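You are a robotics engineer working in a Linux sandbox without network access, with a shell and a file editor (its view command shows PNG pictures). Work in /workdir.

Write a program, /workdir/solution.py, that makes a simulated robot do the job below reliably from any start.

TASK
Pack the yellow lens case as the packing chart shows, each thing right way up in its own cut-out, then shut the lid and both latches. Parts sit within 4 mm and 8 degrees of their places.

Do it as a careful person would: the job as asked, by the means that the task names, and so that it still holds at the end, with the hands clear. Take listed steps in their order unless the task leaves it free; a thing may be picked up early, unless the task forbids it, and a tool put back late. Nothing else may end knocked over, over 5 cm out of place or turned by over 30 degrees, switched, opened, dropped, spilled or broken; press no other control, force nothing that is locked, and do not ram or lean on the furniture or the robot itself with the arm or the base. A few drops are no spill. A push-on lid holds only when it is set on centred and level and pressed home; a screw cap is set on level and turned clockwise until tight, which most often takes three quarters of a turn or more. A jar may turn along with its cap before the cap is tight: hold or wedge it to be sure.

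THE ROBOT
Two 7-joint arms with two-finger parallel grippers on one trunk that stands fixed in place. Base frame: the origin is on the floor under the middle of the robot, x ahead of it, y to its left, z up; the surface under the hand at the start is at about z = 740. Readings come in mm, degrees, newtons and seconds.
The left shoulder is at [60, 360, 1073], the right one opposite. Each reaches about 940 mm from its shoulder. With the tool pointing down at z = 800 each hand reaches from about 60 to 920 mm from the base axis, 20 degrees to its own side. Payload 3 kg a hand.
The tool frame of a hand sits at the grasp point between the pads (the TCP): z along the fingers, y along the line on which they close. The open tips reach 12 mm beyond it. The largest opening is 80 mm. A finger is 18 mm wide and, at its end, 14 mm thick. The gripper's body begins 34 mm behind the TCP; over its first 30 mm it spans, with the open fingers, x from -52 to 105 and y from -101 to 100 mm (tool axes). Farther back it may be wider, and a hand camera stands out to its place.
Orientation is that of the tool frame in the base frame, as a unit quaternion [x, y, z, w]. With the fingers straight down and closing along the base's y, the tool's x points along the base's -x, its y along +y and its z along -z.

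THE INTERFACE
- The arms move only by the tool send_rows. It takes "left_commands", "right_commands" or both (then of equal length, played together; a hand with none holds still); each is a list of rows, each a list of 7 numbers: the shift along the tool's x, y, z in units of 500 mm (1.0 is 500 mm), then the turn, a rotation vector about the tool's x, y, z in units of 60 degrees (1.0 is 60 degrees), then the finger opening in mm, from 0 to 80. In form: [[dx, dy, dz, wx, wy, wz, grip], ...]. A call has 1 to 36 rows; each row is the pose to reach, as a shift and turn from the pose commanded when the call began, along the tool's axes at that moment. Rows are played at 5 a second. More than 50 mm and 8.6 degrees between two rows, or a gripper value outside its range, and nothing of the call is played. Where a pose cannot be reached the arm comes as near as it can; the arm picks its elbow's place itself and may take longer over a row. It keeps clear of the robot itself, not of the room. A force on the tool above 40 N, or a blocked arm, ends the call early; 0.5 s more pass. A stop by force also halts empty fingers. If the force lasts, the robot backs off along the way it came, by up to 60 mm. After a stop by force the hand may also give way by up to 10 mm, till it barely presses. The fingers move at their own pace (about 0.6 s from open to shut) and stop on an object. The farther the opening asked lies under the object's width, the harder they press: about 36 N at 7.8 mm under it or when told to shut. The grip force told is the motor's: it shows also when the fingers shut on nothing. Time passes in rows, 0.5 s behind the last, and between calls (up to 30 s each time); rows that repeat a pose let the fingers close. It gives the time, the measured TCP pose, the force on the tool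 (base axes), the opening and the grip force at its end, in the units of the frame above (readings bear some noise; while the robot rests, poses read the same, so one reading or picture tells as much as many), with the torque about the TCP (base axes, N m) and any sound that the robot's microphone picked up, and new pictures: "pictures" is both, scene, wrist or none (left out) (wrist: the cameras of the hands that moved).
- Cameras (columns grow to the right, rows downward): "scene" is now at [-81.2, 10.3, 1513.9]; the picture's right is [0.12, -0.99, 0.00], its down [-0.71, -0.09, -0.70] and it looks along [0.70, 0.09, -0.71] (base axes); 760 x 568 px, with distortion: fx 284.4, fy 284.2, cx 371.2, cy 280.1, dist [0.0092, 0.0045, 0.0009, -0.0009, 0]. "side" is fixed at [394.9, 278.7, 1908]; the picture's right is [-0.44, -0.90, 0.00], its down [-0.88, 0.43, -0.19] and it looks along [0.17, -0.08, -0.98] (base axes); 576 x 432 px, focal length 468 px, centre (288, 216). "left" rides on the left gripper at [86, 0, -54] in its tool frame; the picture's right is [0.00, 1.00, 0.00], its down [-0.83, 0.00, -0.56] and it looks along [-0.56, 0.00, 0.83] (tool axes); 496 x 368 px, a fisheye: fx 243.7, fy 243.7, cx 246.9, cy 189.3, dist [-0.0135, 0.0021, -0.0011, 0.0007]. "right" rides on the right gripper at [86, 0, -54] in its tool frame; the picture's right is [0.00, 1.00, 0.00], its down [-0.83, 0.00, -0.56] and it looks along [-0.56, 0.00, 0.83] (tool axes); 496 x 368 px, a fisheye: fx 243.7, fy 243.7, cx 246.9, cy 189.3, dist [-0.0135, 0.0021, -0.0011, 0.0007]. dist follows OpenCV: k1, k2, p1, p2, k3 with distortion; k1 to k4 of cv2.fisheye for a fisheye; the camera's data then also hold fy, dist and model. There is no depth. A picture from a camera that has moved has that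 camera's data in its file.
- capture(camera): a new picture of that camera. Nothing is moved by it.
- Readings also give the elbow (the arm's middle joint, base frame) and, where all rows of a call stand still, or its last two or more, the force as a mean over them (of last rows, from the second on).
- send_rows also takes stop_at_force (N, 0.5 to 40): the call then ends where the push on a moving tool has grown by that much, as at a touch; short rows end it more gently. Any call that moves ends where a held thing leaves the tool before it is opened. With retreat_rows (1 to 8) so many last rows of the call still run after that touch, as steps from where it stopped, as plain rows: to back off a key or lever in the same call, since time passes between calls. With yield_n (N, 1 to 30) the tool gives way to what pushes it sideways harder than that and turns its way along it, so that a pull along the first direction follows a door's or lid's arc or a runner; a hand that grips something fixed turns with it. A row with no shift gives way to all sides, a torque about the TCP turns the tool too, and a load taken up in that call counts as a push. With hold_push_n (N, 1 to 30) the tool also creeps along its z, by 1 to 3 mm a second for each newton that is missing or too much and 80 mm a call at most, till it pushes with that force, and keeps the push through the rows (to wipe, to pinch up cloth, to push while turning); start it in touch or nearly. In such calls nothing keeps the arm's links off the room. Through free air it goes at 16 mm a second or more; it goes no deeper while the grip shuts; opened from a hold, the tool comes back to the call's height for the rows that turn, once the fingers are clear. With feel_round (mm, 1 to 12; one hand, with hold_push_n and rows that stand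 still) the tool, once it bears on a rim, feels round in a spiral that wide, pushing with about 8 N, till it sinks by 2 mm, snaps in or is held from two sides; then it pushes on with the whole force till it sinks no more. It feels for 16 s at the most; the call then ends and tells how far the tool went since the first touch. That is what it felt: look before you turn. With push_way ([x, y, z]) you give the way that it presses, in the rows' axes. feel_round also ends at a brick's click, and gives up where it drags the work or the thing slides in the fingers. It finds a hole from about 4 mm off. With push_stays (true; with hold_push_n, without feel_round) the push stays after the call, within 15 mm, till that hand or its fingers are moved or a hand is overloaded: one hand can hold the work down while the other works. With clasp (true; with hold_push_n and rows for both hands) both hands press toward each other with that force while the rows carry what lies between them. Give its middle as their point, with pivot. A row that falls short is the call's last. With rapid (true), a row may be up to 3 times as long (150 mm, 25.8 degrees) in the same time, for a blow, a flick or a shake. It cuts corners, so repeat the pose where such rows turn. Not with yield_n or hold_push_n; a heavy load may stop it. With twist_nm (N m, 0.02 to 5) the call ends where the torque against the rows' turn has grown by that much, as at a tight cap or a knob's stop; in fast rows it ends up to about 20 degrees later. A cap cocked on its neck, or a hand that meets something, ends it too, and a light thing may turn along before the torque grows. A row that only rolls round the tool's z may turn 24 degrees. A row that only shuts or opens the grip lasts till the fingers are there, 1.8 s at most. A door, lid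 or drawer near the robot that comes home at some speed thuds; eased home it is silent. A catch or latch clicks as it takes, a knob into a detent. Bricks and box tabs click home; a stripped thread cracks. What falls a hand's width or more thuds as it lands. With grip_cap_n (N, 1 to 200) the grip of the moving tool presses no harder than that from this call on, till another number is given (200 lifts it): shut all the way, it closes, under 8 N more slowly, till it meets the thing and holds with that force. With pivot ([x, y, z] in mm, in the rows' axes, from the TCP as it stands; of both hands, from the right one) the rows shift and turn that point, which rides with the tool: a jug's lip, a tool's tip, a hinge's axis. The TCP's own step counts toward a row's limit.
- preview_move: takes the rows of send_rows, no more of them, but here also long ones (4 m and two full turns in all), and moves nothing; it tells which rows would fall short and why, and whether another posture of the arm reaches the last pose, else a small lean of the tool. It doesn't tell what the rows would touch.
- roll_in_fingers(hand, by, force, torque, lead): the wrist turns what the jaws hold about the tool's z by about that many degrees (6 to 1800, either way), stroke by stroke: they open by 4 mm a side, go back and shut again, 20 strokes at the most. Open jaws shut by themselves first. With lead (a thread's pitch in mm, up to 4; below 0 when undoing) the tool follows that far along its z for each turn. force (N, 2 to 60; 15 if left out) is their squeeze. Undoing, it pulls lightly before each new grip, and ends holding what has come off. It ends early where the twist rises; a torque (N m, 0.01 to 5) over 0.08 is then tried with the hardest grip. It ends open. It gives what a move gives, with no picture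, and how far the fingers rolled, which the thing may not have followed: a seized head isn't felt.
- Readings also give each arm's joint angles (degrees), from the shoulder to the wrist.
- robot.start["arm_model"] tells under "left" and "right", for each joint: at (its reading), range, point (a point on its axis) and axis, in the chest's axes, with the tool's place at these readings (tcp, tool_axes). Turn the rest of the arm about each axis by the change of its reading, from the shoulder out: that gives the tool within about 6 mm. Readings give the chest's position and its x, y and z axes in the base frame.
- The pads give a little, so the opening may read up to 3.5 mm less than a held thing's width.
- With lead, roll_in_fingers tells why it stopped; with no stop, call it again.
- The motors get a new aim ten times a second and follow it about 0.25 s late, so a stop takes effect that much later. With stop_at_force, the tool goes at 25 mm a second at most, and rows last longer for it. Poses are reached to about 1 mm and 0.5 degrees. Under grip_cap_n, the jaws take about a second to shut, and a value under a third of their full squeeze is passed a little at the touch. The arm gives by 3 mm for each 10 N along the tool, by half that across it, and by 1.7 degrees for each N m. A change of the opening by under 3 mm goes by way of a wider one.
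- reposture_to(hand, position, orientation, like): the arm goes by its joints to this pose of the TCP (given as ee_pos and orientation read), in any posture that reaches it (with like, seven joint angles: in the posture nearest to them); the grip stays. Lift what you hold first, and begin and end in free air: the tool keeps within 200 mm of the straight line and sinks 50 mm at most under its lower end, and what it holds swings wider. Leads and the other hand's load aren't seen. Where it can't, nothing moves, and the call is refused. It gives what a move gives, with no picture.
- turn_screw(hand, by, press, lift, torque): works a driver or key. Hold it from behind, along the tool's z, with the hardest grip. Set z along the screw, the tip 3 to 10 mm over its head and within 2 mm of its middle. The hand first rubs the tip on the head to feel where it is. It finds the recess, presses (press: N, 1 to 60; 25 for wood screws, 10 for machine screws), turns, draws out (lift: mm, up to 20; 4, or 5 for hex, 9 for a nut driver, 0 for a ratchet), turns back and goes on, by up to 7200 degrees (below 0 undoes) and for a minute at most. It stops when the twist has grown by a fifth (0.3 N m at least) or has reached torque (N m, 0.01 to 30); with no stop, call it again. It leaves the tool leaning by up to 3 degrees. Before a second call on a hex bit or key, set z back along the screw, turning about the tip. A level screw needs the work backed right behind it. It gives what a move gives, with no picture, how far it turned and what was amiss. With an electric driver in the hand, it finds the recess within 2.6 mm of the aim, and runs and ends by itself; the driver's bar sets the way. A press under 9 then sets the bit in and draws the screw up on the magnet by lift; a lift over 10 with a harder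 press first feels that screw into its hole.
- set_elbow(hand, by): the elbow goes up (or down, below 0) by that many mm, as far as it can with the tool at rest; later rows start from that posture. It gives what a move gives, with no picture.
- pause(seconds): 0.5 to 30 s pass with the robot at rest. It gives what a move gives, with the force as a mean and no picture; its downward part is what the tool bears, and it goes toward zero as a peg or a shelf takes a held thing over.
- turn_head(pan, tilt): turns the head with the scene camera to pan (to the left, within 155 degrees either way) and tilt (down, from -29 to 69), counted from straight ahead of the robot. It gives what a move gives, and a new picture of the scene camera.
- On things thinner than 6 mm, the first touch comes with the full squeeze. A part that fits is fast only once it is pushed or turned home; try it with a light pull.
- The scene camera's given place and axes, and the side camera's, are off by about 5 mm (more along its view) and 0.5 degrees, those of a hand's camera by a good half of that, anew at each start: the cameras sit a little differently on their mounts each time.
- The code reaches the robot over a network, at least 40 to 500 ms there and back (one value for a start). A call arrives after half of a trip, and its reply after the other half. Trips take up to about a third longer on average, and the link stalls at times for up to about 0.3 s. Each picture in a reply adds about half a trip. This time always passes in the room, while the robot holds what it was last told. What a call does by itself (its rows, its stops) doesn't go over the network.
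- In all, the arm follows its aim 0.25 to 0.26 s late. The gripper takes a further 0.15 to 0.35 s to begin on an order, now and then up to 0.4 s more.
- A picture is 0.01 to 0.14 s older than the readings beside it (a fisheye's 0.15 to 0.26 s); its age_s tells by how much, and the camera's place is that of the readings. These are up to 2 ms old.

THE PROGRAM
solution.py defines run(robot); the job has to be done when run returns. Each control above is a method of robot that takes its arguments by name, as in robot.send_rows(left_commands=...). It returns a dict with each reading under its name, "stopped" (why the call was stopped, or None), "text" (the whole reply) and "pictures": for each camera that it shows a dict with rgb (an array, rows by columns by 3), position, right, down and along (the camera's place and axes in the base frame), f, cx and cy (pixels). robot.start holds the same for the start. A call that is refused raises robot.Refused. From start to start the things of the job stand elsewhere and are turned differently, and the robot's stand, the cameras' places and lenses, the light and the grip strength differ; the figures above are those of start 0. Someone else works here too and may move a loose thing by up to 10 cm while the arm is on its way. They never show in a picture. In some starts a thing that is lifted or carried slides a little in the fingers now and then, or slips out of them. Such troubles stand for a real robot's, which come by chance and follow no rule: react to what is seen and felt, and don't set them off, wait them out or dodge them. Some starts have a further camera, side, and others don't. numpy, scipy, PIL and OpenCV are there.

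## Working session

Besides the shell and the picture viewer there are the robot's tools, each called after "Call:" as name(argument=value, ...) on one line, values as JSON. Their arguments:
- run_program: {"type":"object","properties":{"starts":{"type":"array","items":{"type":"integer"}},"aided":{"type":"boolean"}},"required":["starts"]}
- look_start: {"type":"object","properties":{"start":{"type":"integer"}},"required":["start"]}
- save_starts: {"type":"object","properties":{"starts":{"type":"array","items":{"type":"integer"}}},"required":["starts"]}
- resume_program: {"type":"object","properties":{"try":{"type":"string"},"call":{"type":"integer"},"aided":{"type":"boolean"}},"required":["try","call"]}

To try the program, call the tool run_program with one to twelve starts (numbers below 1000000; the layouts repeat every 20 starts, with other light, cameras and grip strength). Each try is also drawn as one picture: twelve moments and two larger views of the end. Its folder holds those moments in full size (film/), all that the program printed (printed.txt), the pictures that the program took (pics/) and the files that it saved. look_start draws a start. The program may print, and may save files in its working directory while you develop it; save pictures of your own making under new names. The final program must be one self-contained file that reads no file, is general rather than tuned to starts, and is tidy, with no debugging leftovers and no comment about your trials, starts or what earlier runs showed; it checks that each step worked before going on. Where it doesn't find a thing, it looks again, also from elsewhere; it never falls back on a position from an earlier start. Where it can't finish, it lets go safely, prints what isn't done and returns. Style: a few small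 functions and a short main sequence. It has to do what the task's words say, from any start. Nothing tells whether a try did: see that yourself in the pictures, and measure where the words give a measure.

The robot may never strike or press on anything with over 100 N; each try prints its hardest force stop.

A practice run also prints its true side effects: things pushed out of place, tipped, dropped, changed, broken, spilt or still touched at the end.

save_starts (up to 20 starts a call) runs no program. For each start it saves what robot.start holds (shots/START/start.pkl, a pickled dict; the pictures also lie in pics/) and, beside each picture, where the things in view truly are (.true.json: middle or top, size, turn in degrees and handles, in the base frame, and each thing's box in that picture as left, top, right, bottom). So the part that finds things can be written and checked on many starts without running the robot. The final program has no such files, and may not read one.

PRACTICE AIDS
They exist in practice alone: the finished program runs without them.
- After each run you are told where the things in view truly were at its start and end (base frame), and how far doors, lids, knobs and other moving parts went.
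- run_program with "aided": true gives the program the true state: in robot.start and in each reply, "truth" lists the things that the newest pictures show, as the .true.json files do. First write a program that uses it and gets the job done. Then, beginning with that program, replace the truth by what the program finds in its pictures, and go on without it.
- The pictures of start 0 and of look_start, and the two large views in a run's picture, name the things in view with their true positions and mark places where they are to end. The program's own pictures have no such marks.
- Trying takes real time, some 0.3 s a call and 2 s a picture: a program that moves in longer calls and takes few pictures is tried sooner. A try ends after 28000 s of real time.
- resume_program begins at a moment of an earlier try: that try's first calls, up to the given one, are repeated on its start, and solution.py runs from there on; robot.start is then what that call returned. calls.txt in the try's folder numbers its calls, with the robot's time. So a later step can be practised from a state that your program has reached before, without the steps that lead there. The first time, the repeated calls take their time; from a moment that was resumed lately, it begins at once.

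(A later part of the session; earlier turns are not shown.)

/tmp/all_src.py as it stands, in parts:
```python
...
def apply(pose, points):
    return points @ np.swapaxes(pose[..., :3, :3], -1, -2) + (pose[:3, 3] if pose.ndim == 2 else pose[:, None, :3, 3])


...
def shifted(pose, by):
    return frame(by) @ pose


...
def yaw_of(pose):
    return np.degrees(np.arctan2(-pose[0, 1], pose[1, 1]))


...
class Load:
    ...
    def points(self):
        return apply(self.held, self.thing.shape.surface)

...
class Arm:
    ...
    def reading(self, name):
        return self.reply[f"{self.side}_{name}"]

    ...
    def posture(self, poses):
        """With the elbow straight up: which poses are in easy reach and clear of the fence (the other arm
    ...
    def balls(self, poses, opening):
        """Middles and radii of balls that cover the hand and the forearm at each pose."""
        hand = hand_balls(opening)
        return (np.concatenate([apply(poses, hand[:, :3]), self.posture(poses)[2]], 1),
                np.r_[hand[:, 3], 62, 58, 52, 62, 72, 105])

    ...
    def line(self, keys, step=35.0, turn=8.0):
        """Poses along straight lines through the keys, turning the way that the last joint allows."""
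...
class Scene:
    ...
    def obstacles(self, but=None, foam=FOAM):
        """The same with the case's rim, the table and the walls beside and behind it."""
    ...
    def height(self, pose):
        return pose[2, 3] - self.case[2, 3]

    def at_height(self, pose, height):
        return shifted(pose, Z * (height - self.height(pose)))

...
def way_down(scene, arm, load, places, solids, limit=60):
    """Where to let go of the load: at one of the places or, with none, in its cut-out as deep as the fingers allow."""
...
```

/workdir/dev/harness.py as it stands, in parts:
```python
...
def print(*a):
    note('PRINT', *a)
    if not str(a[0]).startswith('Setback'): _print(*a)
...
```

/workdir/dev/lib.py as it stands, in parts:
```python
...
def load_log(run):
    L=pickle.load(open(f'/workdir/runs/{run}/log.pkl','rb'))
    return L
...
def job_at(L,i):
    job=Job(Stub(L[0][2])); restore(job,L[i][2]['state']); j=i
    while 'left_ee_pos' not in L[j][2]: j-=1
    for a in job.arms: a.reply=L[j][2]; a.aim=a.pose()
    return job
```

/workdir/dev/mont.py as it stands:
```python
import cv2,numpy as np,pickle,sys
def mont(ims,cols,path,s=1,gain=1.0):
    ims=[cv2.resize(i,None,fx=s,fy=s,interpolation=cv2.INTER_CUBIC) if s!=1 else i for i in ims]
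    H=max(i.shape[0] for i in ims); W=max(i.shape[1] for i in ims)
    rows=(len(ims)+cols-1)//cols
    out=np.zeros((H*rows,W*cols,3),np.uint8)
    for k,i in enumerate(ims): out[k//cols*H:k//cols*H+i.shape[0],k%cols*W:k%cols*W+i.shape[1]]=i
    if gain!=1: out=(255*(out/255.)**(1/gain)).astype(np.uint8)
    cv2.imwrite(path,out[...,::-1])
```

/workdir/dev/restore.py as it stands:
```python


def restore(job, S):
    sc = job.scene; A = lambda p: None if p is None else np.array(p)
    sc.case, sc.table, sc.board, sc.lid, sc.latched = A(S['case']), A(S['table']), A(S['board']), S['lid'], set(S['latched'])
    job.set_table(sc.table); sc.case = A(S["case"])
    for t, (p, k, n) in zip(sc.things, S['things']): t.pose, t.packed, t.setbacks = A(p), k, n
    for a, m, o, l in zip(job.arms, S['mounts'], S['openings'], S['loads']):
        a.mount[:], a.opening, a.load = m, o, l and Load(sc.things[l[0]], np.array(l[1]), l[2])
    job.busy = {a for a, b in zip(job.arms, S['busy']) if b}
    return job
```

```bash
cd /workdir; cat src/3_vision.py src/2_models.py
```

```text
# ------------------------------------------------------------------------------------ vision

def colour_labels(rgb):
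    """The picture balanced to its own white, and one colour label for each pixel."""
    image = cv2.GaussianBlur(rgb.astype(np.float32), (0, 0), 0.7)
    pixels = image[::3, ::3].reshape(-1, 3)
    pixels = pixels[(pixels.min(1) > 0.6 * pixels.max(1)) & (pixels.min(1) > 8)]
    bright = pixels.sum(1)
    low, high = np.percentile(bright, (70, 95))
    image /= np.median(pixels[(bright >= low) & (bright <= high)], axis=0)
    hue, saturation, value = cv2.split(cv2.cvtColor(image, cv2.COLOR_RGB2HSV))
    tops, colours, least = map(np.array, zip(*HUES))
    band = np.searchsorted(tops, hue)
    plain = (saturation < least[band]) | (saturation * value < 0.09)
    return image, np.where(plain, np.where(value < 0.47, DARK, PALE), colours[band])


class View:
    """A picture with its camera. Mount is the camera's correction, shared by all its pictures."""

    def __init__(self, picture, mount, blinds=()):
        self.picture, self.mount, self.blinds = picture, mount, list(blinds)
        self.image, self.labels = colour_labels(picture["rgb"])
        self.told = frame(picture["position"])
        axes = np.array([picture["right"], picture["down"], picture["along"]]).T
        self.told[:3, :3] = Rotation.from_matrix(axes).as_matrix()
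        self.fisheye = picture.get("model") == "fisheye"
        self.lens = np.array(picture.get("dist", np.zeros(5)), float)
        self.focal = np.array([picture["f"], picture.get("fy", picture["f"])])
        self.centre = np.array([picture["cx"], picture["cy"]])

    def pose(self, change=0.0):
        mount = self.mount + change
        return self.told @ frame(mount[:3], mount[3:])

    def eye(self):
        return self.pose()[:3, 3]

    def pixels(self, points, change=0.0):
        local = apply(inverse(self.pose(change)), points)
        side, k = np.hypot(local[..., 0], local[..., 1]) + 1e-9, self.lens
        if self.fisheye:
            t = np.arctan2(side, local[..., 2])
            radius = t * (1 + t**2 * (k[0] + t**2 * (k[1] + t**2 * (k[2] + t**2 * k[3]))))
        else:
            t = side / np.maximum(local[..., 2], 1)
            radius = t * (1 + t**2 * (k[0] + t**2 * k[1]))
        return local[..., :2] * (radius / side)[..., None] * self.focal + self.centre

    def shows(self, points, solids):
        """The points' pixels, and which points are in the picture and not hidden."""
        pixels = self.pixels(points)
        shown = ((pixels > 3) & (pixels < np.array(self.labels.shape[::-1]) - 4)).all(-1)
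        if self.fisheye:
            shown &= np.linalg.norm(pixels - self.centre, axis=-1) < 0.49 * self.labels.shape[1]
        if self.blinds or solids:
            shown[shown] = ~Solids(self.blinds + list(solids)).hide(points[shown], self.eye())
        return pixels, shown

    def index(self, pixels):
        whole = np.clip(np.rint(pixels), 0, np.array(self.labels.shape[::-1]) - 1).astype(int)
        return whole[..., 1], whole[..., 0]

    def label_at(self, pixels):
        return self.labels[self.index(pixels)]

    def votes(self, colour, within, points, solids):
        """1 for the points that show within so many mm of this colour, -0.6 for those that show farther from it."""
        pixels, shown = self.shows(points, solids)
        away = cv2.distanceTransform((self.labels != colour).astype(np.uint8), cv2.DIST_L2, 3)[self.index(pixels)]
        return shown * np.where(away * np.linalg.norm(points - self.eye(), axis=1) < within * self.focal[0], 1, -0.6)

    def colour_at(self, pixels):
        where = [pixels[..., 1], pixels[..., 0]]
        return np.stack([map_coordinates(self.image[..., k], where, order=1, mode="nearest") for k in range(3)], -1)


def likeness(shape, poses, views, solids=(), most=160, backdrop=None):
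    """How well the pictures' colours fit the shape at each pose (0 to 1), and how well it shows (0 to about 1).
    Parts that have the colours of their backdrop don't count as showing."""
    skin = shape.skin[(shape.skin[:, 6] != DARK | PALE)]
    skin = skin[np.random.default_rng(0).permutation(len(skin))[:most]]
    colours = skin[:, 6].astype(int)
    groups, glancing = (colours[:, None] == np.unique(colours)).astype(float), np.where(colours & GLOSSY == GLOSSY, 0.45, 0.1)
    points, normals = apply(poses, skin[:, :3]), skin[:, 3:6] @ np.swapaxes(poses[:, :3, :3], 1, 2)
    seen, (right, total) = np.zeros(len(poses)), np.zeros((2, len(poses), groups.shape[1]))
    for view in views:
        ray = view.eye() - points
        pixels, shown = view.shows(points, solids)
        weight = shown * np.maximum((unit(ray) * normals).sum(-1) - glancing, 0) * (view.focal[0] / np.linalg.norm(ray, axis=-1))
        labels = view.label_at(pixels)
        agrees = (labels & colours) > 0
        weight = weight * np.where(agrees | (labels <= DARK), 1, 0.5)
        right, total = right + (weight * agrees) @ groups, total + weight @ groups
        seen += (weight * (backdrop is None or colours & backdrop(points, view.eye()) == 0)).sum(1)
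    share = np.sqrt(total) + 1e-9
    score = np.exp((np.log((right + 0.05) / (total + 0.5)) * share).sum(1) / share.sum(1))
    return score, seen / len(skin)


def outline(shape, eye):
    """Points, tangents and inner colours of the edges that show from an eye in the shape's frame."""
    edges = shape.edges[(unit(eye - shape.edges[:, :3]) * shape.edges[:, 6:9]).sum(1) > 0.1]
    edges = edges[:, [0, 1, 2, 3, 4, 5, 9]]
    if shape.hull is not None:
        ahead = unit(-eye)
        right = unit(np.cross(ahead, (0.31, 0.53, 0.79)))
        rays = shape.hull - eye
        flat = np.c_[rays @ right, rays @ np.cross(right, ahead)] / (rays @ ahead)[:, None]
        corners = shape.hull[cv2.convexHull(flat.astype(np.float32), returnPoints=False)[:, 0]]
        sides = np.roll(corners, -1, 0) - corners
        lengths = np.linalg.norm(sides, axis=1)
        ends = np.cumsum(lengths)
        marks = np.arange(1, ends[-1], max(2, ends[-1] / 120))
        k = np.searchsorted(ends, marks)
        points = corners[k] + unit(sides[k]) * (marks - ends[k] + lengths[k])[:, None]
        colours = shape.skin[shape.tree.query(points)[1], 6]
        edges = np.vstack([edges, np.c_[points, unit(sides[k]), colours][colours != DARK | PALE]])
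    return edges[:, :3], edges[:, 3:6], edges[:, 6].astype(int)


def match_edges(shape, pose, view, solids, reach):
    """Looks up to reach mm across each edge of the shape for that edge in the picture. Gives the edge
    points, the pixels found for them, the edges' normals there, and how many were looked for."""
    points, tangents, colours = outline(shape, apply(inverse(pose), view.eye()))
    pixels, shown = view.shows(apply(pose, points), solids)
    points, tangents, colours, pixels = points[shown], tangents[shown], colours[shown, None], pixels[shown]
    along = unit(view.pixels(apply(pose, points + 0.1 * tangents)) - pixels)
    normals = np.c_[-along[:, 1], along[:, 0]]
    reach = np.clip(reach * view.focal[0] / np.linalg.norm(view.eye() - pose[:3, 3]), 2, 40)
    steps = np.arange(-np.ceil(reach) - 4, np.ceil(reach) + 4.1, 0.5)
    lines = pixels[:, None] + steps[:, None] * normals[:, None]
    seen, inside = view.colour_at(lines), (view.label_at(lines) & colours) > 0
    signal = np.where(colours == CUT_OUT, 22 * (0.6 * seen[..., 2] - seen[..., 0]), inside)
    summed = np.cumsum(signal, axis=1)
    fall = (2 * summed[:, 7:-8] - summed[:, 3:-12] - summed[:, 11:-4]) / 4
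    best = (np.minimum(fall, 1 + 0.1 * fall) * np.exp(-0.5 * (steps[7:-8] / reach)**2)).argmax(1)
    row = np.arange(len(points))[:, None]
    near = 7 + best[:, None] + np.arange(-3, 4)
    slope = np.where(colours == CUT_OUT, np.maximum(-np.diff(signal, axis=1), 0),
                     np.linalg.norm(np.diff(seen**2, axis=1), axis=-1))[row, near]**2
    offset = (slope * (steps[near] + 0.25)).sum(1) / (slope.sum(1) + 1e-12)
    found = fall[row[:, 0], best] > 0.55
    expected = found | (colours[:, 0] != PALE) & ~(inside.all(1) & (colours[:, 0] & DARK > 0))
    return points[found], (pixels + offset[:, None] * normals)[found], normals[found], expected.sum()


ON_TABLE, ANY_WAY = (30, 30, 1e-3, 1e-3, 1e-3, 30), (8, 8, 8, 15, 15, 15)
MOUNT_SLACK = (3, 3, 5, 0.4, 0.4, 0.4)


def fit(shape, pose, views, solids=(), slack=ON_TABLE, reaches=(8, 4, 2, 1), axes=np.eye(3), calibrate=False):
    """Moves the pose, within its slack along the axes, till the shape's edges lie on those in the
    pictures; it can correct the cameras' mounts as well. Gives the pose and the share of edges that fit."""
    mounts = list({id(v.mount): v.mount for v in views}.values()) if calibrate else []
    slot = {id(m): slice(6 * k + 6, 6 * k + 12) for k, m in enumerate(mounts)}
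    stiffness = 1 / np.r_[slack, MOUNT_SLACK * len(mounts)]**2
    change, start = np.zeros(len(stiffness)), pose
    for reach in reaches:
        matches = [match_edges(shape, pose, view, solids, reach) for view in views]

        def misses(state):
            moved = nudged(start, state, axes)
            return np.concatenate([
                ((v.pixels(apply(moved, points), state[slot[id(v.mount)]] if mounts else 0.0) - found) * normals).sum(1)
                for v, (points, found, normals, _) in zip(views, matches)])

        miss, step = misses(change), 0 * change
        slopes = np.stack([(misses(change + 0.01 * way) - miss) / 0.01 for way in np.eye(len(change))], 1)
        prior = np.concatenate([change[:6], *mounts])
        for scale in np.geomspace(max(reach, 1), max(reach / 4, 0.5), 6):
            weights = 0.5 / (1 + ((miss + slopes @ step) / scale)**2)**2
            step = -np.linalg.solve(slopes.T * weights @ slopes + np.diag(stiffness), slopes.T @ (weights * miss) + stiffness * prior)
        change[:6] += step[:6]
        for mount in mounts:
            mount += step[slot[id(mount)]]
        pose = nudged(start, change, axes)
    return pose, (np.abs(miss + slopes @ step) < 1.2).sum() / (sum(m[3] for m in matches) + 10)


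def grid(low, high, step):
    """Level points from one corner to the other."""
    ticks = [np.arange(a, b + 1e-6, step) for a, b in zip(low[:2], high[:2])]
    return np.stack(np.meshgrid(*ticks, [low[2]]), -1).reshape(-1, 3)


def scattered(rest, spots, yaws):
    """The resting pose, turned to each yaw and set down at each spot."""
    poses = np.repeat([frame(turn=Z * yaw) @ rest for yaw in yaws], len(spots), 0)
    poses[:, :3, 3] += np.tile(spots, (len(yaws), 1))
    return poses


def follow(shape, pose, views, solids=(), slack=ON_TABLE, **options):
    """The fitted pose and its quality, from 0 to 1."""
    if shape.round and abs(pose[2, 2]) > 0.99 and "axes" not in options:
        slack = (*slack[:5], 1e-3)
    pose, share = fit(shape, pose, views, solids, slack, **options)
    return pose, np.sqrt(share) * likeness(shape, pose[None], views, solids)[0][0]


def search(shape, poses, views, solids=(), slack=ON_TABLE, step=8, tries=4, flips=FACES[:1], room=lambda spots: True, backdrop=None):
    """Refines the likeliest of these poses, each also with these flips, as far as there is room for their middles.
    Gives the best one and its quality."""
    def weigh(poses, most):
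        score, seen = np.hstack([likeness(shape, poses[k:k + 2000], views, solids, most, backdrop)
                                 for k in range(0, len(poses), 2000)])
        return score * room(poses[:, :3, 3]), seen / (seen + 0.02)

    chance, spread = np.random.default_rng(0), np.minimum(slack, (step,) * 3 + (10,) * 3)
    found, merits = [(None, 0.0)], np.prod(weigh(poses, 100), 0) if len(poses) else np.zeros(1)
    while len(found) <= tries * len(flips) and merits.max() > 0.25:
        pose = poses[merits.argmax()]
        merits[(np.linalg.norm((poses - pose)[:, :3, 3], axis=1) < 2.5 * step)
               & (np.abs((poses[:, :3, :3] * pose[:3, :3]).sum(1))[:, [0, 2]].min(1) > 0.83)] = 0
        for size in (1, 0.6, 0.6, 0.3, 0.3)[::1 if slack is ANY_WAY else 2]:
            near = np.array([nudged(pose, change, np.eye(3)) for change in [0 * spread, *chance.normal(0, size * spread, (150, 6))]])
            pose = near[np.prod(weigh(near, 250), 0).argmax()]
        for flip in flips:
            fitted, quality = follow(shape, pose @ flip, views, solids, slack)
            (score,), (seen,) = weigh(fitted[None], 250)
            found.append((fitted, quality * np.sqrt(seen) * (score > 0)))
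    return max(found, key=lambda pair: pair[1])


def read_top(shape, pose, views, solids):
    """Of the poses that have the same outline, the one whose lettering lies where the pictures are palest."""
    def paleness(pose):
        marks, seen = placed(pose, shape.lettering), [np.zeros(1)]
        for view in views:
            pixels, shown = view.shows(marks[:, :3], solids)
            colours = view.colour_at(pixels[shown & (dot(unit(view.eye() - marks[:, :3]), marks[:, 3:6])[:, 0] > 0.25)])
            seen.append(colours.min(1) / (colours.max(1) + 1e-3))
        return np.concatenate(seen).mean()

    if shape.lettering is None:
        return pose
    note("top", np.round([paleness(pose @ frame(turn=Y * turn)) for turn in range(0, 360, 90)], 2).tolist())
    return max((pose @ frame(turn=Y * turn) for turn in range(0, 360, 90 if shape.size[0] == shape.size[2] else 180)), key=paleness)


# ------------------------------------------------------------------------ what things look like

PALE, DARK, RED, ORANGE, YELLOW, GREEN, TEAL, BLUE, PURPLE = (1 << k for k in range(9))
CUT_OUT, GLOSSY = 0, DARK | YELLOW | ORANGE
# Each colour's hues end at this angle, and it counts as plain below this saturation.
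HUES = ((13, RED, 0.24), (33, ORANGE, 0.38), (70, YELLOW, 0.38), (150, GREEN, 0.19), (192, TEAL, 0.24), (250, BLUE, 0.28),
        (330, PURPLE, 0.19), (361, RED, 0.24))


@dataclass
class Shape:
    """Coloured skin points (point, normal, colours), edges (point, tangent, normal, colours on
    the left) and the corners of the convex hull, all about the middle of the shape."""
    size: np.ndarray
    skin: np.ndarray
    edges: np.ndarray = field(default_factory=lambda: np.zeros((0, 10)))
    hull: np.ndarray = None
    round: bool = False
    lettering: np.ndarray = None
    on_dark: object = None

    def __post_init__(self):
        self.size = np.array(self.size, float)
        self.tree = cKDTree(self.skin[:, :3])
        self.parts = [(np.zeros(3), self.size / 2)]
        self.spins = np.array([frame(turn=Z * a) for a in range(0, 360, 15 if self.round else 180)])
        self.surface = self.skin[:, :3] if self.hull is None else np.vstack([self.skin[::3, :3], self.hull[::3]])

    def solids(self, pose, margin=0):
        return [(pose @ frame(middle), np.add(half, margin), self.round) for middle, half in self.parts]

    def resting(self, face):
        """The pose on level ground with this face's turn."""
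        return frame(Z * (np.abs(face[2, :3]) @ self.size) / 2) @ face


def rows_of(*columns):
    """Stacks per-point columns and constants into one array."""
    count = len(columns[0])
    return np.hstack([np.broadcast_to(c, (count, np.shape(c)[-1] if np.ndim(c) else 1)) for c in columns])


def spokes(count, phase=0.5):
    angle = (np.arange(count) + phase) * 2 * np.pi / count
    return np.c_[np.cos(angle), np.sin(angle), 0 * angle]


def loop(middle, size, corner=2.0):
    """Points and counter-clockwise tangents on a level circle or rectangle."""
    if len(size) == 1:
        out = spokes(int(size[0]))
        return middle + out * size[0] / 2, np.cross(Z, out)
    points, tangents = [], []
    for out, depth, length in ((X, *size), (-X, *size), (Y, *size[::-1]), (-Y, *size[::-1])):
        along = np.linspace(-1, 1, int(length / 3))[:, None] * (length / 2 - corner)
        points.append(middle + out * depth / 2 + along * np.cross(Z, out))
        tangents.append(np.cross(Z, out) + 0 * along)
    return np.vstack(points), np.vstack(tangents)


def patch(middle, size, colours, step):
    """Skin points on a level circle or rectangle."""
    ticks = [((np.arange(n) + 0.5) / n - 0.5) * s for s in (size[0], size[-1]) for n in [max(2, round(s / step))]]
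    points = np.stack(np.meshgrid(*ticks, [0.0]), -1).reshape(-1, 3)
    if len(size) == 1:
        points = points[np.linalg.norm(points, axis=1) < size[0] / 2 - 1]
    return rows_of(points + middle, Z, colours)


def placed(pose, skin):
    return np.c_[apply(pose, skin[:, :3]), skin[:, 3:6] @ pose[:3, :3].T, skin[:, 6]]


FACES = [frame(turn=t) for t in ((0, 0, 0), (0, 90, 0), (0, 180, 0), (90, 0, 0), (0, -90, 0), (-90, 0, 0))]
UPRIGHT, ON_EDGE, UPSIDE_DOWN, FLAT = FACES[:4]


def brick(size, colours, corner, step=7):
    """A box with rounded edges."""
    skin = []
    for face in FACES:
        a, b, c = np.abs(face[:3, :3].T @ size)
        skin.append(placed(face, patch(Z * c / 2, (a - 2, b - 2), colours, step)))
    bulge = unit(np.array(list(itertools.product((0, 0.5, 1), repeat=3))[1:])) * corner
    signs = np.array(list(itertools.product((-1, 1), repeat=3)))
    hull = signs[:, None] * (np.array(size) / 2 - corner + bulge)
    return Shape(size, np.vstack(skin), hull=hull.reshape(-1, 3))


def lettered(shape, *marks):
    """Adds pale marks, each given as (face, middle, size), and their twins on the opposite side."""
    front = np.vstack([placed(frame(middle) @ face, patch(0 * Z, size, PALE, 1.5)) for face, middle, size in marks])
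    shape.lettering = np.vstack([placed(spin, front) for spin in shape.spins])
    return shape


def lathe(height, profile, hull_from=0):
    """A round thing from its profile: (radius, height, colours up to the next point), from the top."""
    skin, edges, hull = [], [np.zeros((0, 10))], []
    for k, ((r0, z0, colours), (r1, z1, below)) in enumerate(zip(profile, profile[1:])):
        def ring(part, count):
            out = spokes(count)
            return (out * (r0 + part * (r1 - r0)) + Z * (z0 + part * (z1 - z0) - height / 2),
                    unit(out * (z0 - z1) + Z * (r1 - r0)))
        rings = max(1, round(np.hypot(r1 - r0, z1 - z0) / 6))
        for part in (np.arange(rings) + 0.5) / rings:
            skin.append(rows_of(*ring(part, 4 + int((r0 + r1) / 2.5)), colours))
        points, normals = ring(1, 48)
        if k >= hull_from:
            hull.append(points)
        if not colours & below and (k == 0 or r0 == r1):
            way = -1 if colours == PALE else 1
            edges.append(rows_of(points, way * np.cross(Z, spokes(48)), normals, colours if way > 0 else below))
    width = 2 * max(p[0] for p in profile)
    return Shape((width, width, height), np.vstack(skin), np.vstack(edges), np.vstack(hull), True)


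def portrait_lens(ring, band):
    """Its grey parts show dark against the table and pale against the foam."""
    return lathe(76, [(0, 76, GLOSSY), (18, 76, PALE), (23, 76, DARK | PALE), (25, 74, DARK | PALE), (25, 70, PALE), (25, 54, ring),
                      (25, 20, band), (23.5, 9, DARK | PALE), (20.5, 9, DARK), (20.5, 0, DARK), (0, 0, DARK)])


def flash_unit():
    shape = brick((56, 34, 74), DARK, 3)
    x, y, z = shape.skin[:, :3].T
    shape.skin[(z > 10) & (np.abs(y) > 16), 6] = DARK | PALE
    shape.skin[z > 36.5, 6] = np.where((np.abs(x) < 22) & (np.abs(y) < 13), PALE, DARK)[z > 36.5]
    shape.edges = rows_of(*loop(Z * 37.2, (44.8, 27.2)), Z, PALE)
    return shape


WIDE = lathe(60, [(0, 60, GLOSSY | PALE), (20.2, 60, RED), (26, 60, RED | DARK), (27.6, 59, RED | DARK), (28, 55.5, RED), (28, 41, DARK),
                  (28, 16, DARK), (26.5, 8, DARK), (22.5, 0, DARK), (0, 0, DARK)])
PORTRAIT = portrait_lens(DARK, DARK | PALE)
PORTRAIT.on_dark = portrait_lens(DARK | PALE, PALE)
FISHEYE = lathe(50, [(0, 50, GLOSSY | PALE), (16.2, 50, BLUE), (21, 50, BLUE), (22.5, 48, BLUE), (22.5, 24, BLUE | DARK),
                     (22.5, 14, BLUE), (21.3, 7, DARK), (18, 0, DARK), (0, 0, DARK)])
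BLOWER = lathe(86, [(0, 86, DARK), (2, 86, DARK), (5, 64, TEAL), (11, 62, TEAL), (17, 57, TEAL), (20, 51, TEAL),
                    (21, 44, TEAL), (21, 20, TEAL), (20, 11, TEAL), (17, 4, TEAL), (13, 0, TEAL), (0, 0, TEAL)], 1)
BLOWER.parts = [(Z * -15, (21, 21, 28)), (Z * 28, (8, 8, 15))]
FLASH = flash_unit()
BATTERY = lettered(brick((38, 20, 54), ORANGE, 2.5), (FLAT, (0, -10, 10), (26, 9)))
WALLET = lettered(brick((58, 18, 58), RED, 3), (FLAT, (0, -9, 12), (44, 8)))
CARDS = lettered(brick((70, 14, 46), GREEN, 3), (FLAT, (0, -7, 10), (40, 9)))
BRUSH = lettered(brick((96, 16, 22), PURPLE, 4), (UPRIGHT, (27.5, 0, 11), (8, 10)),
                 (FLAT, (27.5, -7.5, 8), (8, 3)), (FLAT, (-27.5, -7.5, 8), (8, 3)))

# The chart, in the order of packing: name, shape, telling colour, the middle of its cut-out's floor
# and its turn in the case's frame, and the height above its foot at which the pads take it.
CHART = (("air blower", BLOWER, TEAL, (46, -105, 10), 0, 58),
         ("fisheye lens", FISHEYE, BLUE, (46, -48, 36), 0, 46),
         ("portrait lens", PORTRAIT, DARK, (46, 18, 16), 0, 70),
         ("wide lens", WIDE, RED, (46, 94, 30), 0, 53),
         ("lens brush", BRUSH, PURPLE, (-70, 6, 50), 90, 21),
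         ("card holder", CARDS, GREEN, (-62, -86, 38), 90, 41),
         ("filter wallet", WALLET, RED, (-14, -80, 28), 90, 52),
         ("battery", BATTERY, ORANGE, (-20, 34, 32), 0, 48),
         ("battery", BATTERY, ORANGE, (-20, -8, 32), 0, 48),
         ("flash unit", FLASH, DARK, (-40, 92, 18), 90, 66))
FOAM, RIM, LID_TOP = 60, 64, 108
HINGE, TAB, LID_OPEN = (100, 0, 64), np.array([-112, 0, 80]), 100
LATCH_PIVOTS, LATCH_OPEN = {"left": (-101, 85, 30), "right": (-101, -85, 30)}, 70


def cut_out_size(shape, turn):
    return shape.size[:1] + 2 if shape.round else shape.size[[1, 0] if turn else [0, 1]] + 2


def lid_frame(angle):
    """Carries points of the shut lid to where they are at this opening, in the case's frame."""
    return frame(HINGE, Y * angle) @ frame(np.negative(HINGE))


def latch_frame(side, angle):
    return frame(LATCH_PIVOTS[side], -Y * angle)


def open_case():
    body = placed(frame(Z * 32), brick((190, 280, 64), YELLOW, 8, 20).skin)
    lid = placed(frame(Z * 86), brick((190, 280, 44), YELLOW, 8, 20).skin)
    body[body[:, 5] > 0.5, 6] = DARK | BLUE
    rim = loop(Z * RIM, (185, 275))[0][::3]
    lining = patch(Z * 98, (160, 250), DARK, 20) * (1, 1, 1, 1, 1, -1, 1)
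    lid = np.vstack([lid[lid[:, 5] > -0.5], lining, rows_of(rim, -Z, YELLOW)])
    points, tangents = loop(Z * FOAM, (179, 269), 10)
    inward = np.cross(Z, tangents)
    edges = [rows_of(points, -tangents, inward + 0.05 * Z, YELLOW)[::2],
             rows_of(points + 3 * Z, -tangents, -inward + 0.05 * Z, YELLOW)[::2]]
    for _, shape, _, (x, y, _), turn, _ in CHART:
        edges.append(rows_of(*loop(np.array([x, y, FOAM]), cut_out_size(shape, turn)), Z, CUT_OUT))
    return Shape((190, 280, 64), np.vstack([body, rows_of(rim, Z, YELLOW), placed(lid_frame(LID_OPEN), lid)]), np.vstack(edges))


def shut_case():
    box = brick((190, 280, LID_TOP), YELLOW, 8, 20)
    return Shape(box.size, placed(frame(Z * LID_TOP / 2), box.skin), hull=box.hull + Z * LID_TOP / 2)


def chart_print(scale=1.325):
    marks = [(np.array([x, y, 0]) * scale, (cut_out_size(shape, turn) - 2) * scale, colour)
             for _, shape, colour, (x, y, _), turn, _ in CHART if colour != DARK and shape is not WIDE]
    return Shape((310, 420, 0), np.vstack([patch(*mark, 8) for mark in marks]),
                 np.vstack([rows_of(*loop(middle, size), Z, colour) for middle, size, colour in marks]))


CASE, SHUT_CASE, LATCH = open_case(), shut_case(), brick((6, 30, 44), DARK, 1)
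BOARD, BOARD_REST = chart_print(), frame(Z * 127.5, Y * -60)
```

```bash
cd /workdir; cat dev/ev.sh dev/n.sh; cat dev/lib.py; cat dev/harness.py; cat /tmp/t32.py; bash dev/n.sh 019_start88 470 520 | cut -c1-220
```

```text
#!/bin/bash
# ev.sh RUN a b: main events
grep -E "STOP|DROP|REFUSED|anyhow|plan |drag|push|PRINT|${4:-xxxx}" /workdir/runs/$1/notes.txt | sed -E 's/ +/ /g; s/\[ /[/g; s/ \]/]/g; s/; the commanded.*//; s/ [0-9]+s / /; s/\[[0-9., ]+,[0-9., ]+\]$//; s/Setback: //; s/stopped in row/row/; s/\(the readings.*//; s/\.[0-9]([] ])/\1/' | grep -v "practice drop" | awk -v a=$2 -v b=$3 '{k=substr($1,2)+0; if(k>=a&&k<=b) print}' | cut -c1-120
#!/bin/bash
sed -E 's/ +/ /g; s/\[ /[/g; s/ \]/]/g; s/; the commanded.*//; s/ [0-9]+s / /' /workdir/runs/$1/notes.txt | awk -v a=$2 -v b=$3 '{k=substr($1,2)+0; if(k>=a&&k<=b) print}' | cut -c1-160
import glob,pickle,json,sys,time
sys.path.insert(0,'/workdir/dev')
from mont import mont
src=''.join(open(f).read() for f in sorted(glob.glob('/workdir/src/[0-9]_*.py')))
open('/tmp/all_src.py','w').write(src)
exec(compile(src,'/tmp/all_src.py','exec'))
def note(*a): print(*[('%.2f'%x if isinstance(x,float) else x) for x in a])
np.set_printoptions(precision=2,suppress=True,linewidth=170)
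LUT=np.zeros((257,3),np.uint8)
for k,c in {PALE:(200,200,200),DARK:(30,30,30),RED:(255,0,0),ORANGE:(255,128,0),YELLOW:(255,255,0),GREEN:(0,200,0),TEAL:(0,220,220),BLUE:(0,0,255),PURPLE:(200,0,255)}.items(): LUT[k]=c
def draw(view,items,s=3,gain=.7):
    im=cv2.resize((255*np.clip(view.image/1.25,0,1)**gain).astype(np.uint8),None,fx=s,fy=s,interpolation=cv2.INTER_CUBIC)
    for shape,pose,*rest in items:
        sol=rest[0] if rest else ()
        P,T,C=outline(shape,apply(inverse(pose),view.eye())); px,sh=view.shows(apply(pose,P),sol)
        for p in px[sh]: cv2.circle(im,tuple(np.rint((p+.5)*s-.5).astype(int)),1,(0,255,0),-1)
        for p in match_edges(shape,pose,view,sol,1.5)[1]: cv2.circle(im,tuple(np.rint((p+.5)*s-.5).astype(int)),1,(255,0,255),-1)
    return im
SH={c[0]:c[1] for c in CHART}; SH['orange battery']=BATTERY
def true_pose(t): return frame(t['centre'],Z*(t['yaw']+(90 if 'batt' in t['name'] else 0)))
def true_case(T):
    t=[t for t in T if t['name']=='yellow lens case'][0]; p=frame(t['centre'],Z*(t['yaw']+90))@frame((5.4,.2,-32)); return p
import os
sys.path.insert(0,'/workdir')
def truth_of(s):
    T={}
    for f in glob.glob(f'/workdir/shots/{s}/pics/*.true.json'):
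        for t in json.load(open(f))['things']: T[(t['name'],tuple(t['centre']))]=t
    return list(T.values())
class Stub:
    def __init__(s,start): s.start=start
def true_scene(T):
    sc=Scene(); sc.case=true_case(T); sc.table=sc.case.copy()
    for t in T:
        if 'chart' in t['name']: sc.board=frame((*t['centre'][:2],740),Z*(t['yaw']+90))@frame((-26,0,0))@BOARD_REST
    for t in sorted(T,key=lambda t:-t['centre'][1]):
        for th in sc.things:
            if th.pose is None and th.name in t['name'] and 'case' not in t['name']: th.pose=true_pose(t); break
    return sc
def say(sc,plan):
    if not plan: return 'NONE'
    f=lambda w:'y%d t%d o%d n%d c%.0f'%(yaw_of(w.keys[0]),np.degrees(np.arctan2(w.keys[0][2,0],-w.keys[0][2,2])),w.opening,len(w.keys),w.cost)
    return '%s w%d pick[%s] place[%s z%.0f]'%(plan.arm.side,plan.load.width,f(plan.pick),f(plan.place),sc.height(plan.place.keys[0]))
def load_log(run):
    L=pickle.load(open(f'/workdir/runs/{run}/log.pkl','rb'))
    return L
def pic_of(r,cam=None):
    p=r['pictures']; p=p[cam] if cam else next(iter(p.values()))
    return dict(p,rgb=cv2.imdecode(p['rgb'],1))
class Replay:
    class Refused(Exception): pass
    def __init__(s,L):
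        s.L=L; s.i=0; s.start=dict(L[0][2],pictures={k:pic_of(L[0][2],k) for k in L[0][2]['pictures']})
def view_at(L,i,mounts):
    n,kw,r=L[i]; side=kw['camera']
    rb=Stub(L[0][2]); rb.capture=lambda camera:{'pictures':{camera:pic_of(r,camera)}}
    arm=Arm(rb,side); arm.mount=mounts[side]
    j=i
    while f'{side}_ee_pos' not in L[j][2]: j-=1
    arm.reply=L[j][2]; v=arm.look(); v.arm=arm; v.i=i; v.truth=r.get('truth'); return v
def captures(L): return [i for i,(n,kw,r) in enumerate(L) if n=='capture']
def calibrated(L):
    m={'left':np.zeros(6),'right':np.zeros(6)}
    vs=[view_at(L,i,m) for i in captures(L)[:6]]
    T=[t for v in vs for t in v.truth]
    case,q=follow(CASE,true_case(T),vs,slack=(10,10,2,1e-3,1e-3,5),reaches=(8,4,2,1,1),calibrate=True)
    return m,case
def all_truth(L,upto):
    T={}
    for n,kw,r in L[:upto+1]:
        for t in r.get('truth') or []: T[(t['name'],t['centre'][1]>0 if 'batt' in t['name'] else 0)]=t
    return list(T.values())
def crop(view,im,pt,s=3,r=90):
    c=np.rint(view.pixels(pt)*s).astype(int); im=cv2.copyMakeBorder(im,r,r,r,r,0)
    c=np.clip(c,0,np.array(im.shape[1::-1])-2*r-1)
    return im[c[1]:c[1]+2*r,c[0]:c[0]+2*r]
def save(name,rows):
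    w=max(sum(i.shape[1] for i in r) for r in rows)
    R=[np.hstack(r) for r in rows if len(r)]
    cv2.imwrite(name,np.vstack([cv2.copyMakeBorder(r,0,0,0,w-r.shape[1],0) for r in R])[...,::-1])
def replay(run,upto,own=True):
    """runs the try's own program on its log up to a call; gives (globals, job)"""
    import types
    L=load_log(run); src=open(f'/workdir/runs/{run}/solution.py').read().split('# ---- development harness')[0] if own else open('/tmp/all_src.py').read()
    mod=types.ModuleType('sol'); sys.modules['sol']=mod; G=mod.__dict__; exec(compile(src,'sol','exec'),G); G['note']=lambda *a:None
    class Stop(BaseException): pass
    class R(Replay):
        def __getattr__(s,name):
            def call(**kw):
                s.i+=1
                if s.i>upto or s.i>=len(L): raise Stop()
                n,k,r=L[s.i]; assert n==name,(s.i,n,name)
                return dict(r,pictures={c:pic_of(r,c) for c in r.get('pictures') or {}})
            return call
    jobs=[]; J=G['Job']
    G['Job']=lambda robot:(jobs.append(J(robot)),jobs[-1])[1]
    try: G['run'](R(L))
    except Stop: pass
    return G,jobs[0]
def mounts_of(run):
    import re
    l=[l for l in open(f'/workdir/runs/{run}/notes.txt') if 'array' in l and ' case ' in l][-1]
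    a=[np.array([float(x) for x in m.split(',')]) for m in re.findall(r'array\(\[(.*?)\]\)',l)]
    return dict(zip(('left','right'),a))
def raw(view,s=2,gain=.7): return draw(view,[],s,gain)
def labels(view,s=2): return cv2.resize(LUT[view.labels],None,fx=s,fy=s,interpolation=cv2.INTER_NEAREST)
def scene_at(L,i):
    """the scene from the truth up to call i (upright things only are right)"""
    T={}
    for n,kw,r in L[:i+1]:
        B=[t for t in r.get('truth') or [] if 'batt' in t['name']]
        for t in r.get('truth') or []:
            if 'batt' not in t['name']: T[t['name']]=t
        if len(B)==2: T['b0'],T['b1']=B
    sc=true_scene(list(T.values())); return sc,T
exec(open('/workdir/dev/restore.py').read())
def job_at(L,i):
    job=Job(Stub(L[0][2])); restore(job,L[i][2]['state']); j=i
    while 'left_ee_pos' not in L[j][2]: j-=1
    for a in job.arms: a.reply=L[j][2]; a.aim=a.pose()
    return job


# ---- development harness
import pickle, traceback, time as _time
np.set_printoptions(precision=1, suppress=True, linewidth=170)
_CAP = 2400
_LOG, _NOTES, _CLOCK = [], [], [0, 0.0]
def _fmt(a):
    if isinstance(a, (float, np.floating)): return '%.2f' % a
    if isinstance(a, Plan):
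        f = lambda w: 'y%d t%d o%d n%d c%.0f' % (yaw_of(w.keys[0]), np.degrees(np.arctan2(w.keys[0][2, 0], -w.keys[0][2, 2])), w.opening, len(w.keys), w.cost)
        return "c%.0f %s w%d pick[%s] place[%s]" % (a.cost, a.arm.side, a.load.width, f(a.pick), f(a.place))
    return str(a)
def note(*a):
    _NOTES.append('#%d %.0fs ' % tuple(_CLOCK) + ' '.join(map(_fmt, a)))
def _pack(r):
    r = dict(r)
    if r.get('pictures'):
        r['pictures'] = {k: dict(p, rgb=cv2.imencode('.png', p['rgb'])[1]) for k, p in r['pictures'].items()}
    return r
_JOBS, _init = [], Job.__init__
def _new(self, robot):
    _init(self, robot); _JOBS.append(self)
Job.__init__ = _new
def _state():
    if not _JOBS: return None
    job = _JOBS[-1]; sc = job.scene; l = lambda p: None if p is None else np.round(p, 6).tolist()
    return dict(case=l(sc.case), table=l(sc.table), board=l(sc.board), lid=sc.lid, latched=list(sc.latched), things=[(l(t.pose), bool(t.packed), t.setbacks) for t in sc.things],
                mounts=[l(a.mount) for a in job.arms], busy=[a in job.busy for a in job.arms], openings=[float(a.opening) for a in job.arms],
                loads=[a.load and (sc.things.index(a.load.thing), l(a.load.held), float(a.load.width)) for a in job.arms])
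class _Spy:
    def __init__(s, robot):
        s._r, s.start, s.Refused = robot, robot.start, robot.Refused
        _LOG.append(('start', {}, _pack(robot.start)))
    def __getattr__(s, name):
        def call(**kw):
            if _CLOCK[1] > _CAP: raise RuntimeError('practice time cap')
            try: r = getattr(s._r, name)(**kw)
            except s.Refused as e:
                note('REFUSED', name, kw, e); raise
            _LOG.append((name, kw, dict(_pack(r), state=_state()))); _CLOCK[0] += 1; _CLOCK[1] = r.get('clock', _CLOCK[1])
            for l in r.get('text', '').split('\n'):
                if 'heard' in l: note(l)
            if r.get('stopped') and 'as much as was asked' not in r['stopped'] and 'it sank and' not in r['stopped']: note('STOP', r['stopped'][:200])
            return r
        return call
_run = run
_print = print
def print(*a):
    note('PRINT', *a)
    if not str(a[0]).startswith('Setback'): _print(*a)
def run(robot):
    t = _time.process_time()
    try:
        _run(_Spy(robot))
    except Exception:
        print(traceback.format_exc()[-500:] if _CLOCK[1] <= _CAP else 'time cap')
    note('cpu', _time.process_time() - t)
    pickle.dump(_LOG, open('log.pkl', 'wb')); open('notes.txt', 'w').write('\n'.join(_NOTES) + '\n')
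exec(open('/workdir/dev/lib.py').read())
def carry(job,plan): print('   CARRY',say(job.scene,plan),'c%.0f'%plan.cost,'to',len(plan.places) and (plan.places[0][2,:3].round(),(plan.places[0]-job.scene.case)[:2,3]),'lid',job.scene.lid)
def drag(job,th,plan): print('   DRAG',plan[0].side,(plan[1][2]-plan[1][1])[:3,3],'lid',job.scene.lid)
def pinch(*a):0
def lead(*a):0
def let_go(*a):0
def check_case(*a):0
def back_off(*a):0
Job.park=lambda *a:0
def test(run,i,k,L=None):
    L=L or load_log(run); job=job_at(L,i); sc=job.scene; th=sc.things[k]
    if th.pose is None: print('none'); return
    print(run,i,th.name,(th.pose-sc.case)[:3,3],th.pose[:3,2]); th.setbacks=0
    t=time.time(); p=plan_move(sc,th,[],job.arms,40)
    if p: carry(job,p)
    elif not restand(job,th): print('   %.0fs no restand'%(time.time()-t)); drag_clear(job,th)
    print('   %.0fs'%(time.time()-t))
if __name__=='__main__':
  for a in sys.argv[1:]:
    r,i,k=a.split(','); test(r.replace(':','_start'),int(i),int(k))
#470 held lens brush 0.67 [0. 0.2 0.7] [0.1 0. -0.1] 0.67 0.71
#470 case 0.67 [0. 0.2 0.] [0. -0. -0.5]
#473 in 55.22 50.00 59.07 True
#476 case 0.70 [0.5 -0.8 0.] [0. -0. -0.5]
#476 seated lens brush 0.76 [0.3 -0.7 0.7] [0. 0.1 -0.4]
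#476 plan wide lens c36 right w56 pick[y-88 t45 o78 n2 c17] place[y119 t44 o62 n2 c6] 0 
#488 follow wide lens 0.88 0.17 0.86 [-2. -0.4 0.]
#490 near wide lens 0.64 [0.6 -0.1 0.] False 0.26
#492 near wide lens 0.63 [0.3 1.1 0.] False 0.36
#493 width 56.40 56.00
#494 PRINT Setback: no free way for the right arm.
#495 held wide lens 0.84 [0.5 -0. 0.7] [-0. 0.3 0.] 0.84 0.85
#495 case 0.00 [0. 0. 0.] [0. -0. -0.6]
#495 PRINT Setback: no free way for the right arm.
#496 held wide lens 0.83 [0.5 -0. 0.6] [-0. 0.3 0.] 0.83 0.84
#496 case 0.00 [0. 0. 0.] [0. -0. -0.6]
#496 PRINT Setback: no free way for the right arm.
#497 held wide lens 0.85 [0.5 0.1 0.8] [-0.1 0.3 -0.] 0.85 0.86
#497 case 0.00 [0. 0. 0.] [0. -0. -0.6]
#497 PRINT Setback: no free way for the right arm.
#498 held wide lens 0.84 [0.5 0.1 1.] [-0.1 0.3 -0.] 0.84 0.85
#498 case 0.00 [0. 0. 0.] [0. -0. -0.6]
#498 PRINT Setback: no free way for the right arm.
#498 PRINT Setback: no free way for the right arm.
#498 PRINT Setback: no free way for the right arm.
#498 PRINT Setback: no free way for the right arm.
#498 PRINT Not done: packing the wide lens; packing the card holder; shutting the lid and the latches.
#498 cpu 183.69
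```

```bash
cd /workdir; cat dev/restore.py; cat > /tmp/t50.py <<'E'
exec(open('/workdir/dev/lib.py').read())
L=load_log('019_start88'); job=job_at(L,495); sc=job.scene; arm=job.arms[1]
print((arm.aim-sc.case)[:3,3],yaw_of(arm.aim),arm.posture(arm.aim[None])[:2], sc.case[:3,3], arm.rest, arm.fence)
print(L[494][2]['right_joint angles'])
solids=sc.obstacles()
print(solids.gaps(*arm.balls(arm.aim[None],56))[:,0].round())
print(solids.gaps(apply(arm.aim[None],arm.load.points()))[:,0].round())
way=way_down(sc,arm,arm.load,[],solids); goal=way.keys[-1]
print((goal-sc.case)[:3,3],yaw_of(goal),arm.posture(goal[None])[:2])
def via(pose, height, front, side):
    raised, (x, y, _) = sc.at_height(pose, max(height, sc.height(pose))), (pose - sc.case)[:3, 3]
    return raised, shifted(raised, (min(0, front - x), np.clip(y, -side, side) - y, 0))
for bounds in itertools.product((0, 230, 340), (1e3, 0, -110), (1e3,)):
    keys=[arm.aim, *via(arm.aim, *bounds), *via(goal, *bounds)[::-1], goal]
    keys=[key for key, last in zip(keys, [None] + keys) if last is None or not np.allclose(key, last)]
    path = arm.line(keys, 25)
    gaps = solids.gaps(*arm.balls(path, arm.reading("grip_width")))
    gaps = np.minimum(gaps, solids.gaps(apply(path, arm.load.points())))
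    ends, least = gaps[:, [0, -1]].min(1) - 2, gaps.min(1)
    easy, joints, _ = arm.posture(path)
    print(bounds,(np.minimum(ends, 23) - least).clip(0).max(),(np.minimum(ends, 23) - least).argmax(), 10 * (np.minimum(ends, 2) - least).clip(0).max(), (~easy).sum() / 2, 5 * (joints[:, 3] < 32).sum(), len(path), joints.min(0),joints.max(0))
E
python3 /tmp/t50.py
```

```text
def restore(job, S):
    sc = job.scene; A = lambda p: None if p is None else np.array(p)
    sc.case, sc.table, sc.board, sc.lid, sc.latched = A(S['case']), A(S['table']), A(S['board']), S['lid'], set(S['latched'])
    job.set_table(sc.table); sc.case = A(S["case"])
    for t, (p, k, n) in zip(sc.things, S['things']): t.pose, t.packed, t.setbacks = A(p), k, n
    for a, m, o, l in zip(job.arms, S['mounts'], S['openings'], S['loads']):
        a.mount[:], a.opening, a.load = m, o, l and Load(sc.things[l[0]], np.array(l[1]), l[2])
    job.busy = {a for a, b in zip(job.arms, S['busy']) if b}
    return job
[ 214.96 -140.67  166.33] -88.92540831373506 (array([ True]), array([[ 7.89, 54.29,  0.  , 66.04, 52.97, 60.98, 66.74]])) [611.14  -1.73 739.97] [[  -1.      0.      0.    419.9 ]
 [   0.      1.      0.   -421.87]
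 [  -0.      0.     -1.   1069.97]
 [   0.      0.      0.      1.  ]] [[ 59.9  360.  ]
 [131.9  371.63]
 [203.9  383.25]
 [275.9  394.88]
 [347.9  406.5 ]
 [419.9  418.13]]
[7.1, 54.3, 1.4, 66.1, 51.9, 60.6, 67.0]
[114. 105.   7.  78. 336. 254. 256. 127. 114. 144. 180. 237. 118. 158. 234. 204. 273. 230. 110. 110. 287. 147. 703. 188.]
[116. 102.  25. 126. 356. 300. 257. 141. 145. 151. 184. 275. 103. 204. 249. 228. 290. 288. 114. 114. 278. 111. 716. 260.]
[ 46.69  94.05 165.42] 119.39185137791709 (array([ True]), array([[ 47.44,  60.19,   0.  ,  53.2 , -42.41,  85.43, -61.1 ]]))
(0, 1000.0, 1000.0) 56.58279643127099 2 539.9658288981686 12.0 110 28 [  7.65  54.29   0.    26.7  -42.41  60.98 -61.34] [ 47.44  75.27   0.    66.04  52.97 125.85  66.74]
(0, 0, 1000.0) 46.31245738558713 3 253.1245738558713 6.0 50 39 [  7.89  19.95   0.    26.7  -42.41  46.6  -61.1 ] [ 49.8   73.26   0.   122.32  69.46 126.25  66.74]
(0, -110, 1000.0) 26.324708317663355 2 237.38494776209222 0.5 0 48 [  7.89   6.25   0.    53.2  -42.41  42.57 -61.1 ] [ 56.62  60.19   0.   142.04  78.16 105.66  66.74]
(230, 1000.0, 1000.0) 31.961888067568793 3 253.5395117989401 12.0 120 34 [  7.31  49.22   0.    26.7  -42.41  60.98 -66.81] [ 47.77  70.53   0.    66.39  52.97 130.18  70.93]
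(230, 0, 1000.0) 25.859773931420538 2 232.73560389966406 6.5 55 45 [  7.55  12.79   0.    26.7  -42.41  49.51 -64.7 ] [ 50.15  68.62   0.   123.    63.81 131.17  70.93]
(230, -110, 1000.0) 26.518097851337362 2 239.3188430988323 0.5 0 54 [  7.55  -2.76   0.    51.66 -42.41  45.14 -64.7 ] [ 57.03  60.19   0.   143.17  69.81 112.47  70.93]
(340, 1000.0, 1000.0) 12.088732883636112 3 38.752332778183245 14.0 120 42 [  6.44  44.24   0.    26.7  -43.03  60.98 -74.67] [ 48.7   62.71   0.    66.38  52.97 137.39  79.53]
(340, 0, 1000.0) 6.461446819272457 2 38.752332778183245 9.0 65 53 [  6.81   3.21   0.    26.7  -43.03  56.71 -74.67] [ 50.91  60.66   0.   120.06  55.25 139.27  79.53]
(340, -110, 1000.0) 6.461446819272457 2 38.752332778183245 2.0 0 62 [  6.81 -14.7    0.    34.66 -43.03  52.92 -74.67] [ 57.83  60.19   0.   140.37  57.53 127.36  79.53]
```

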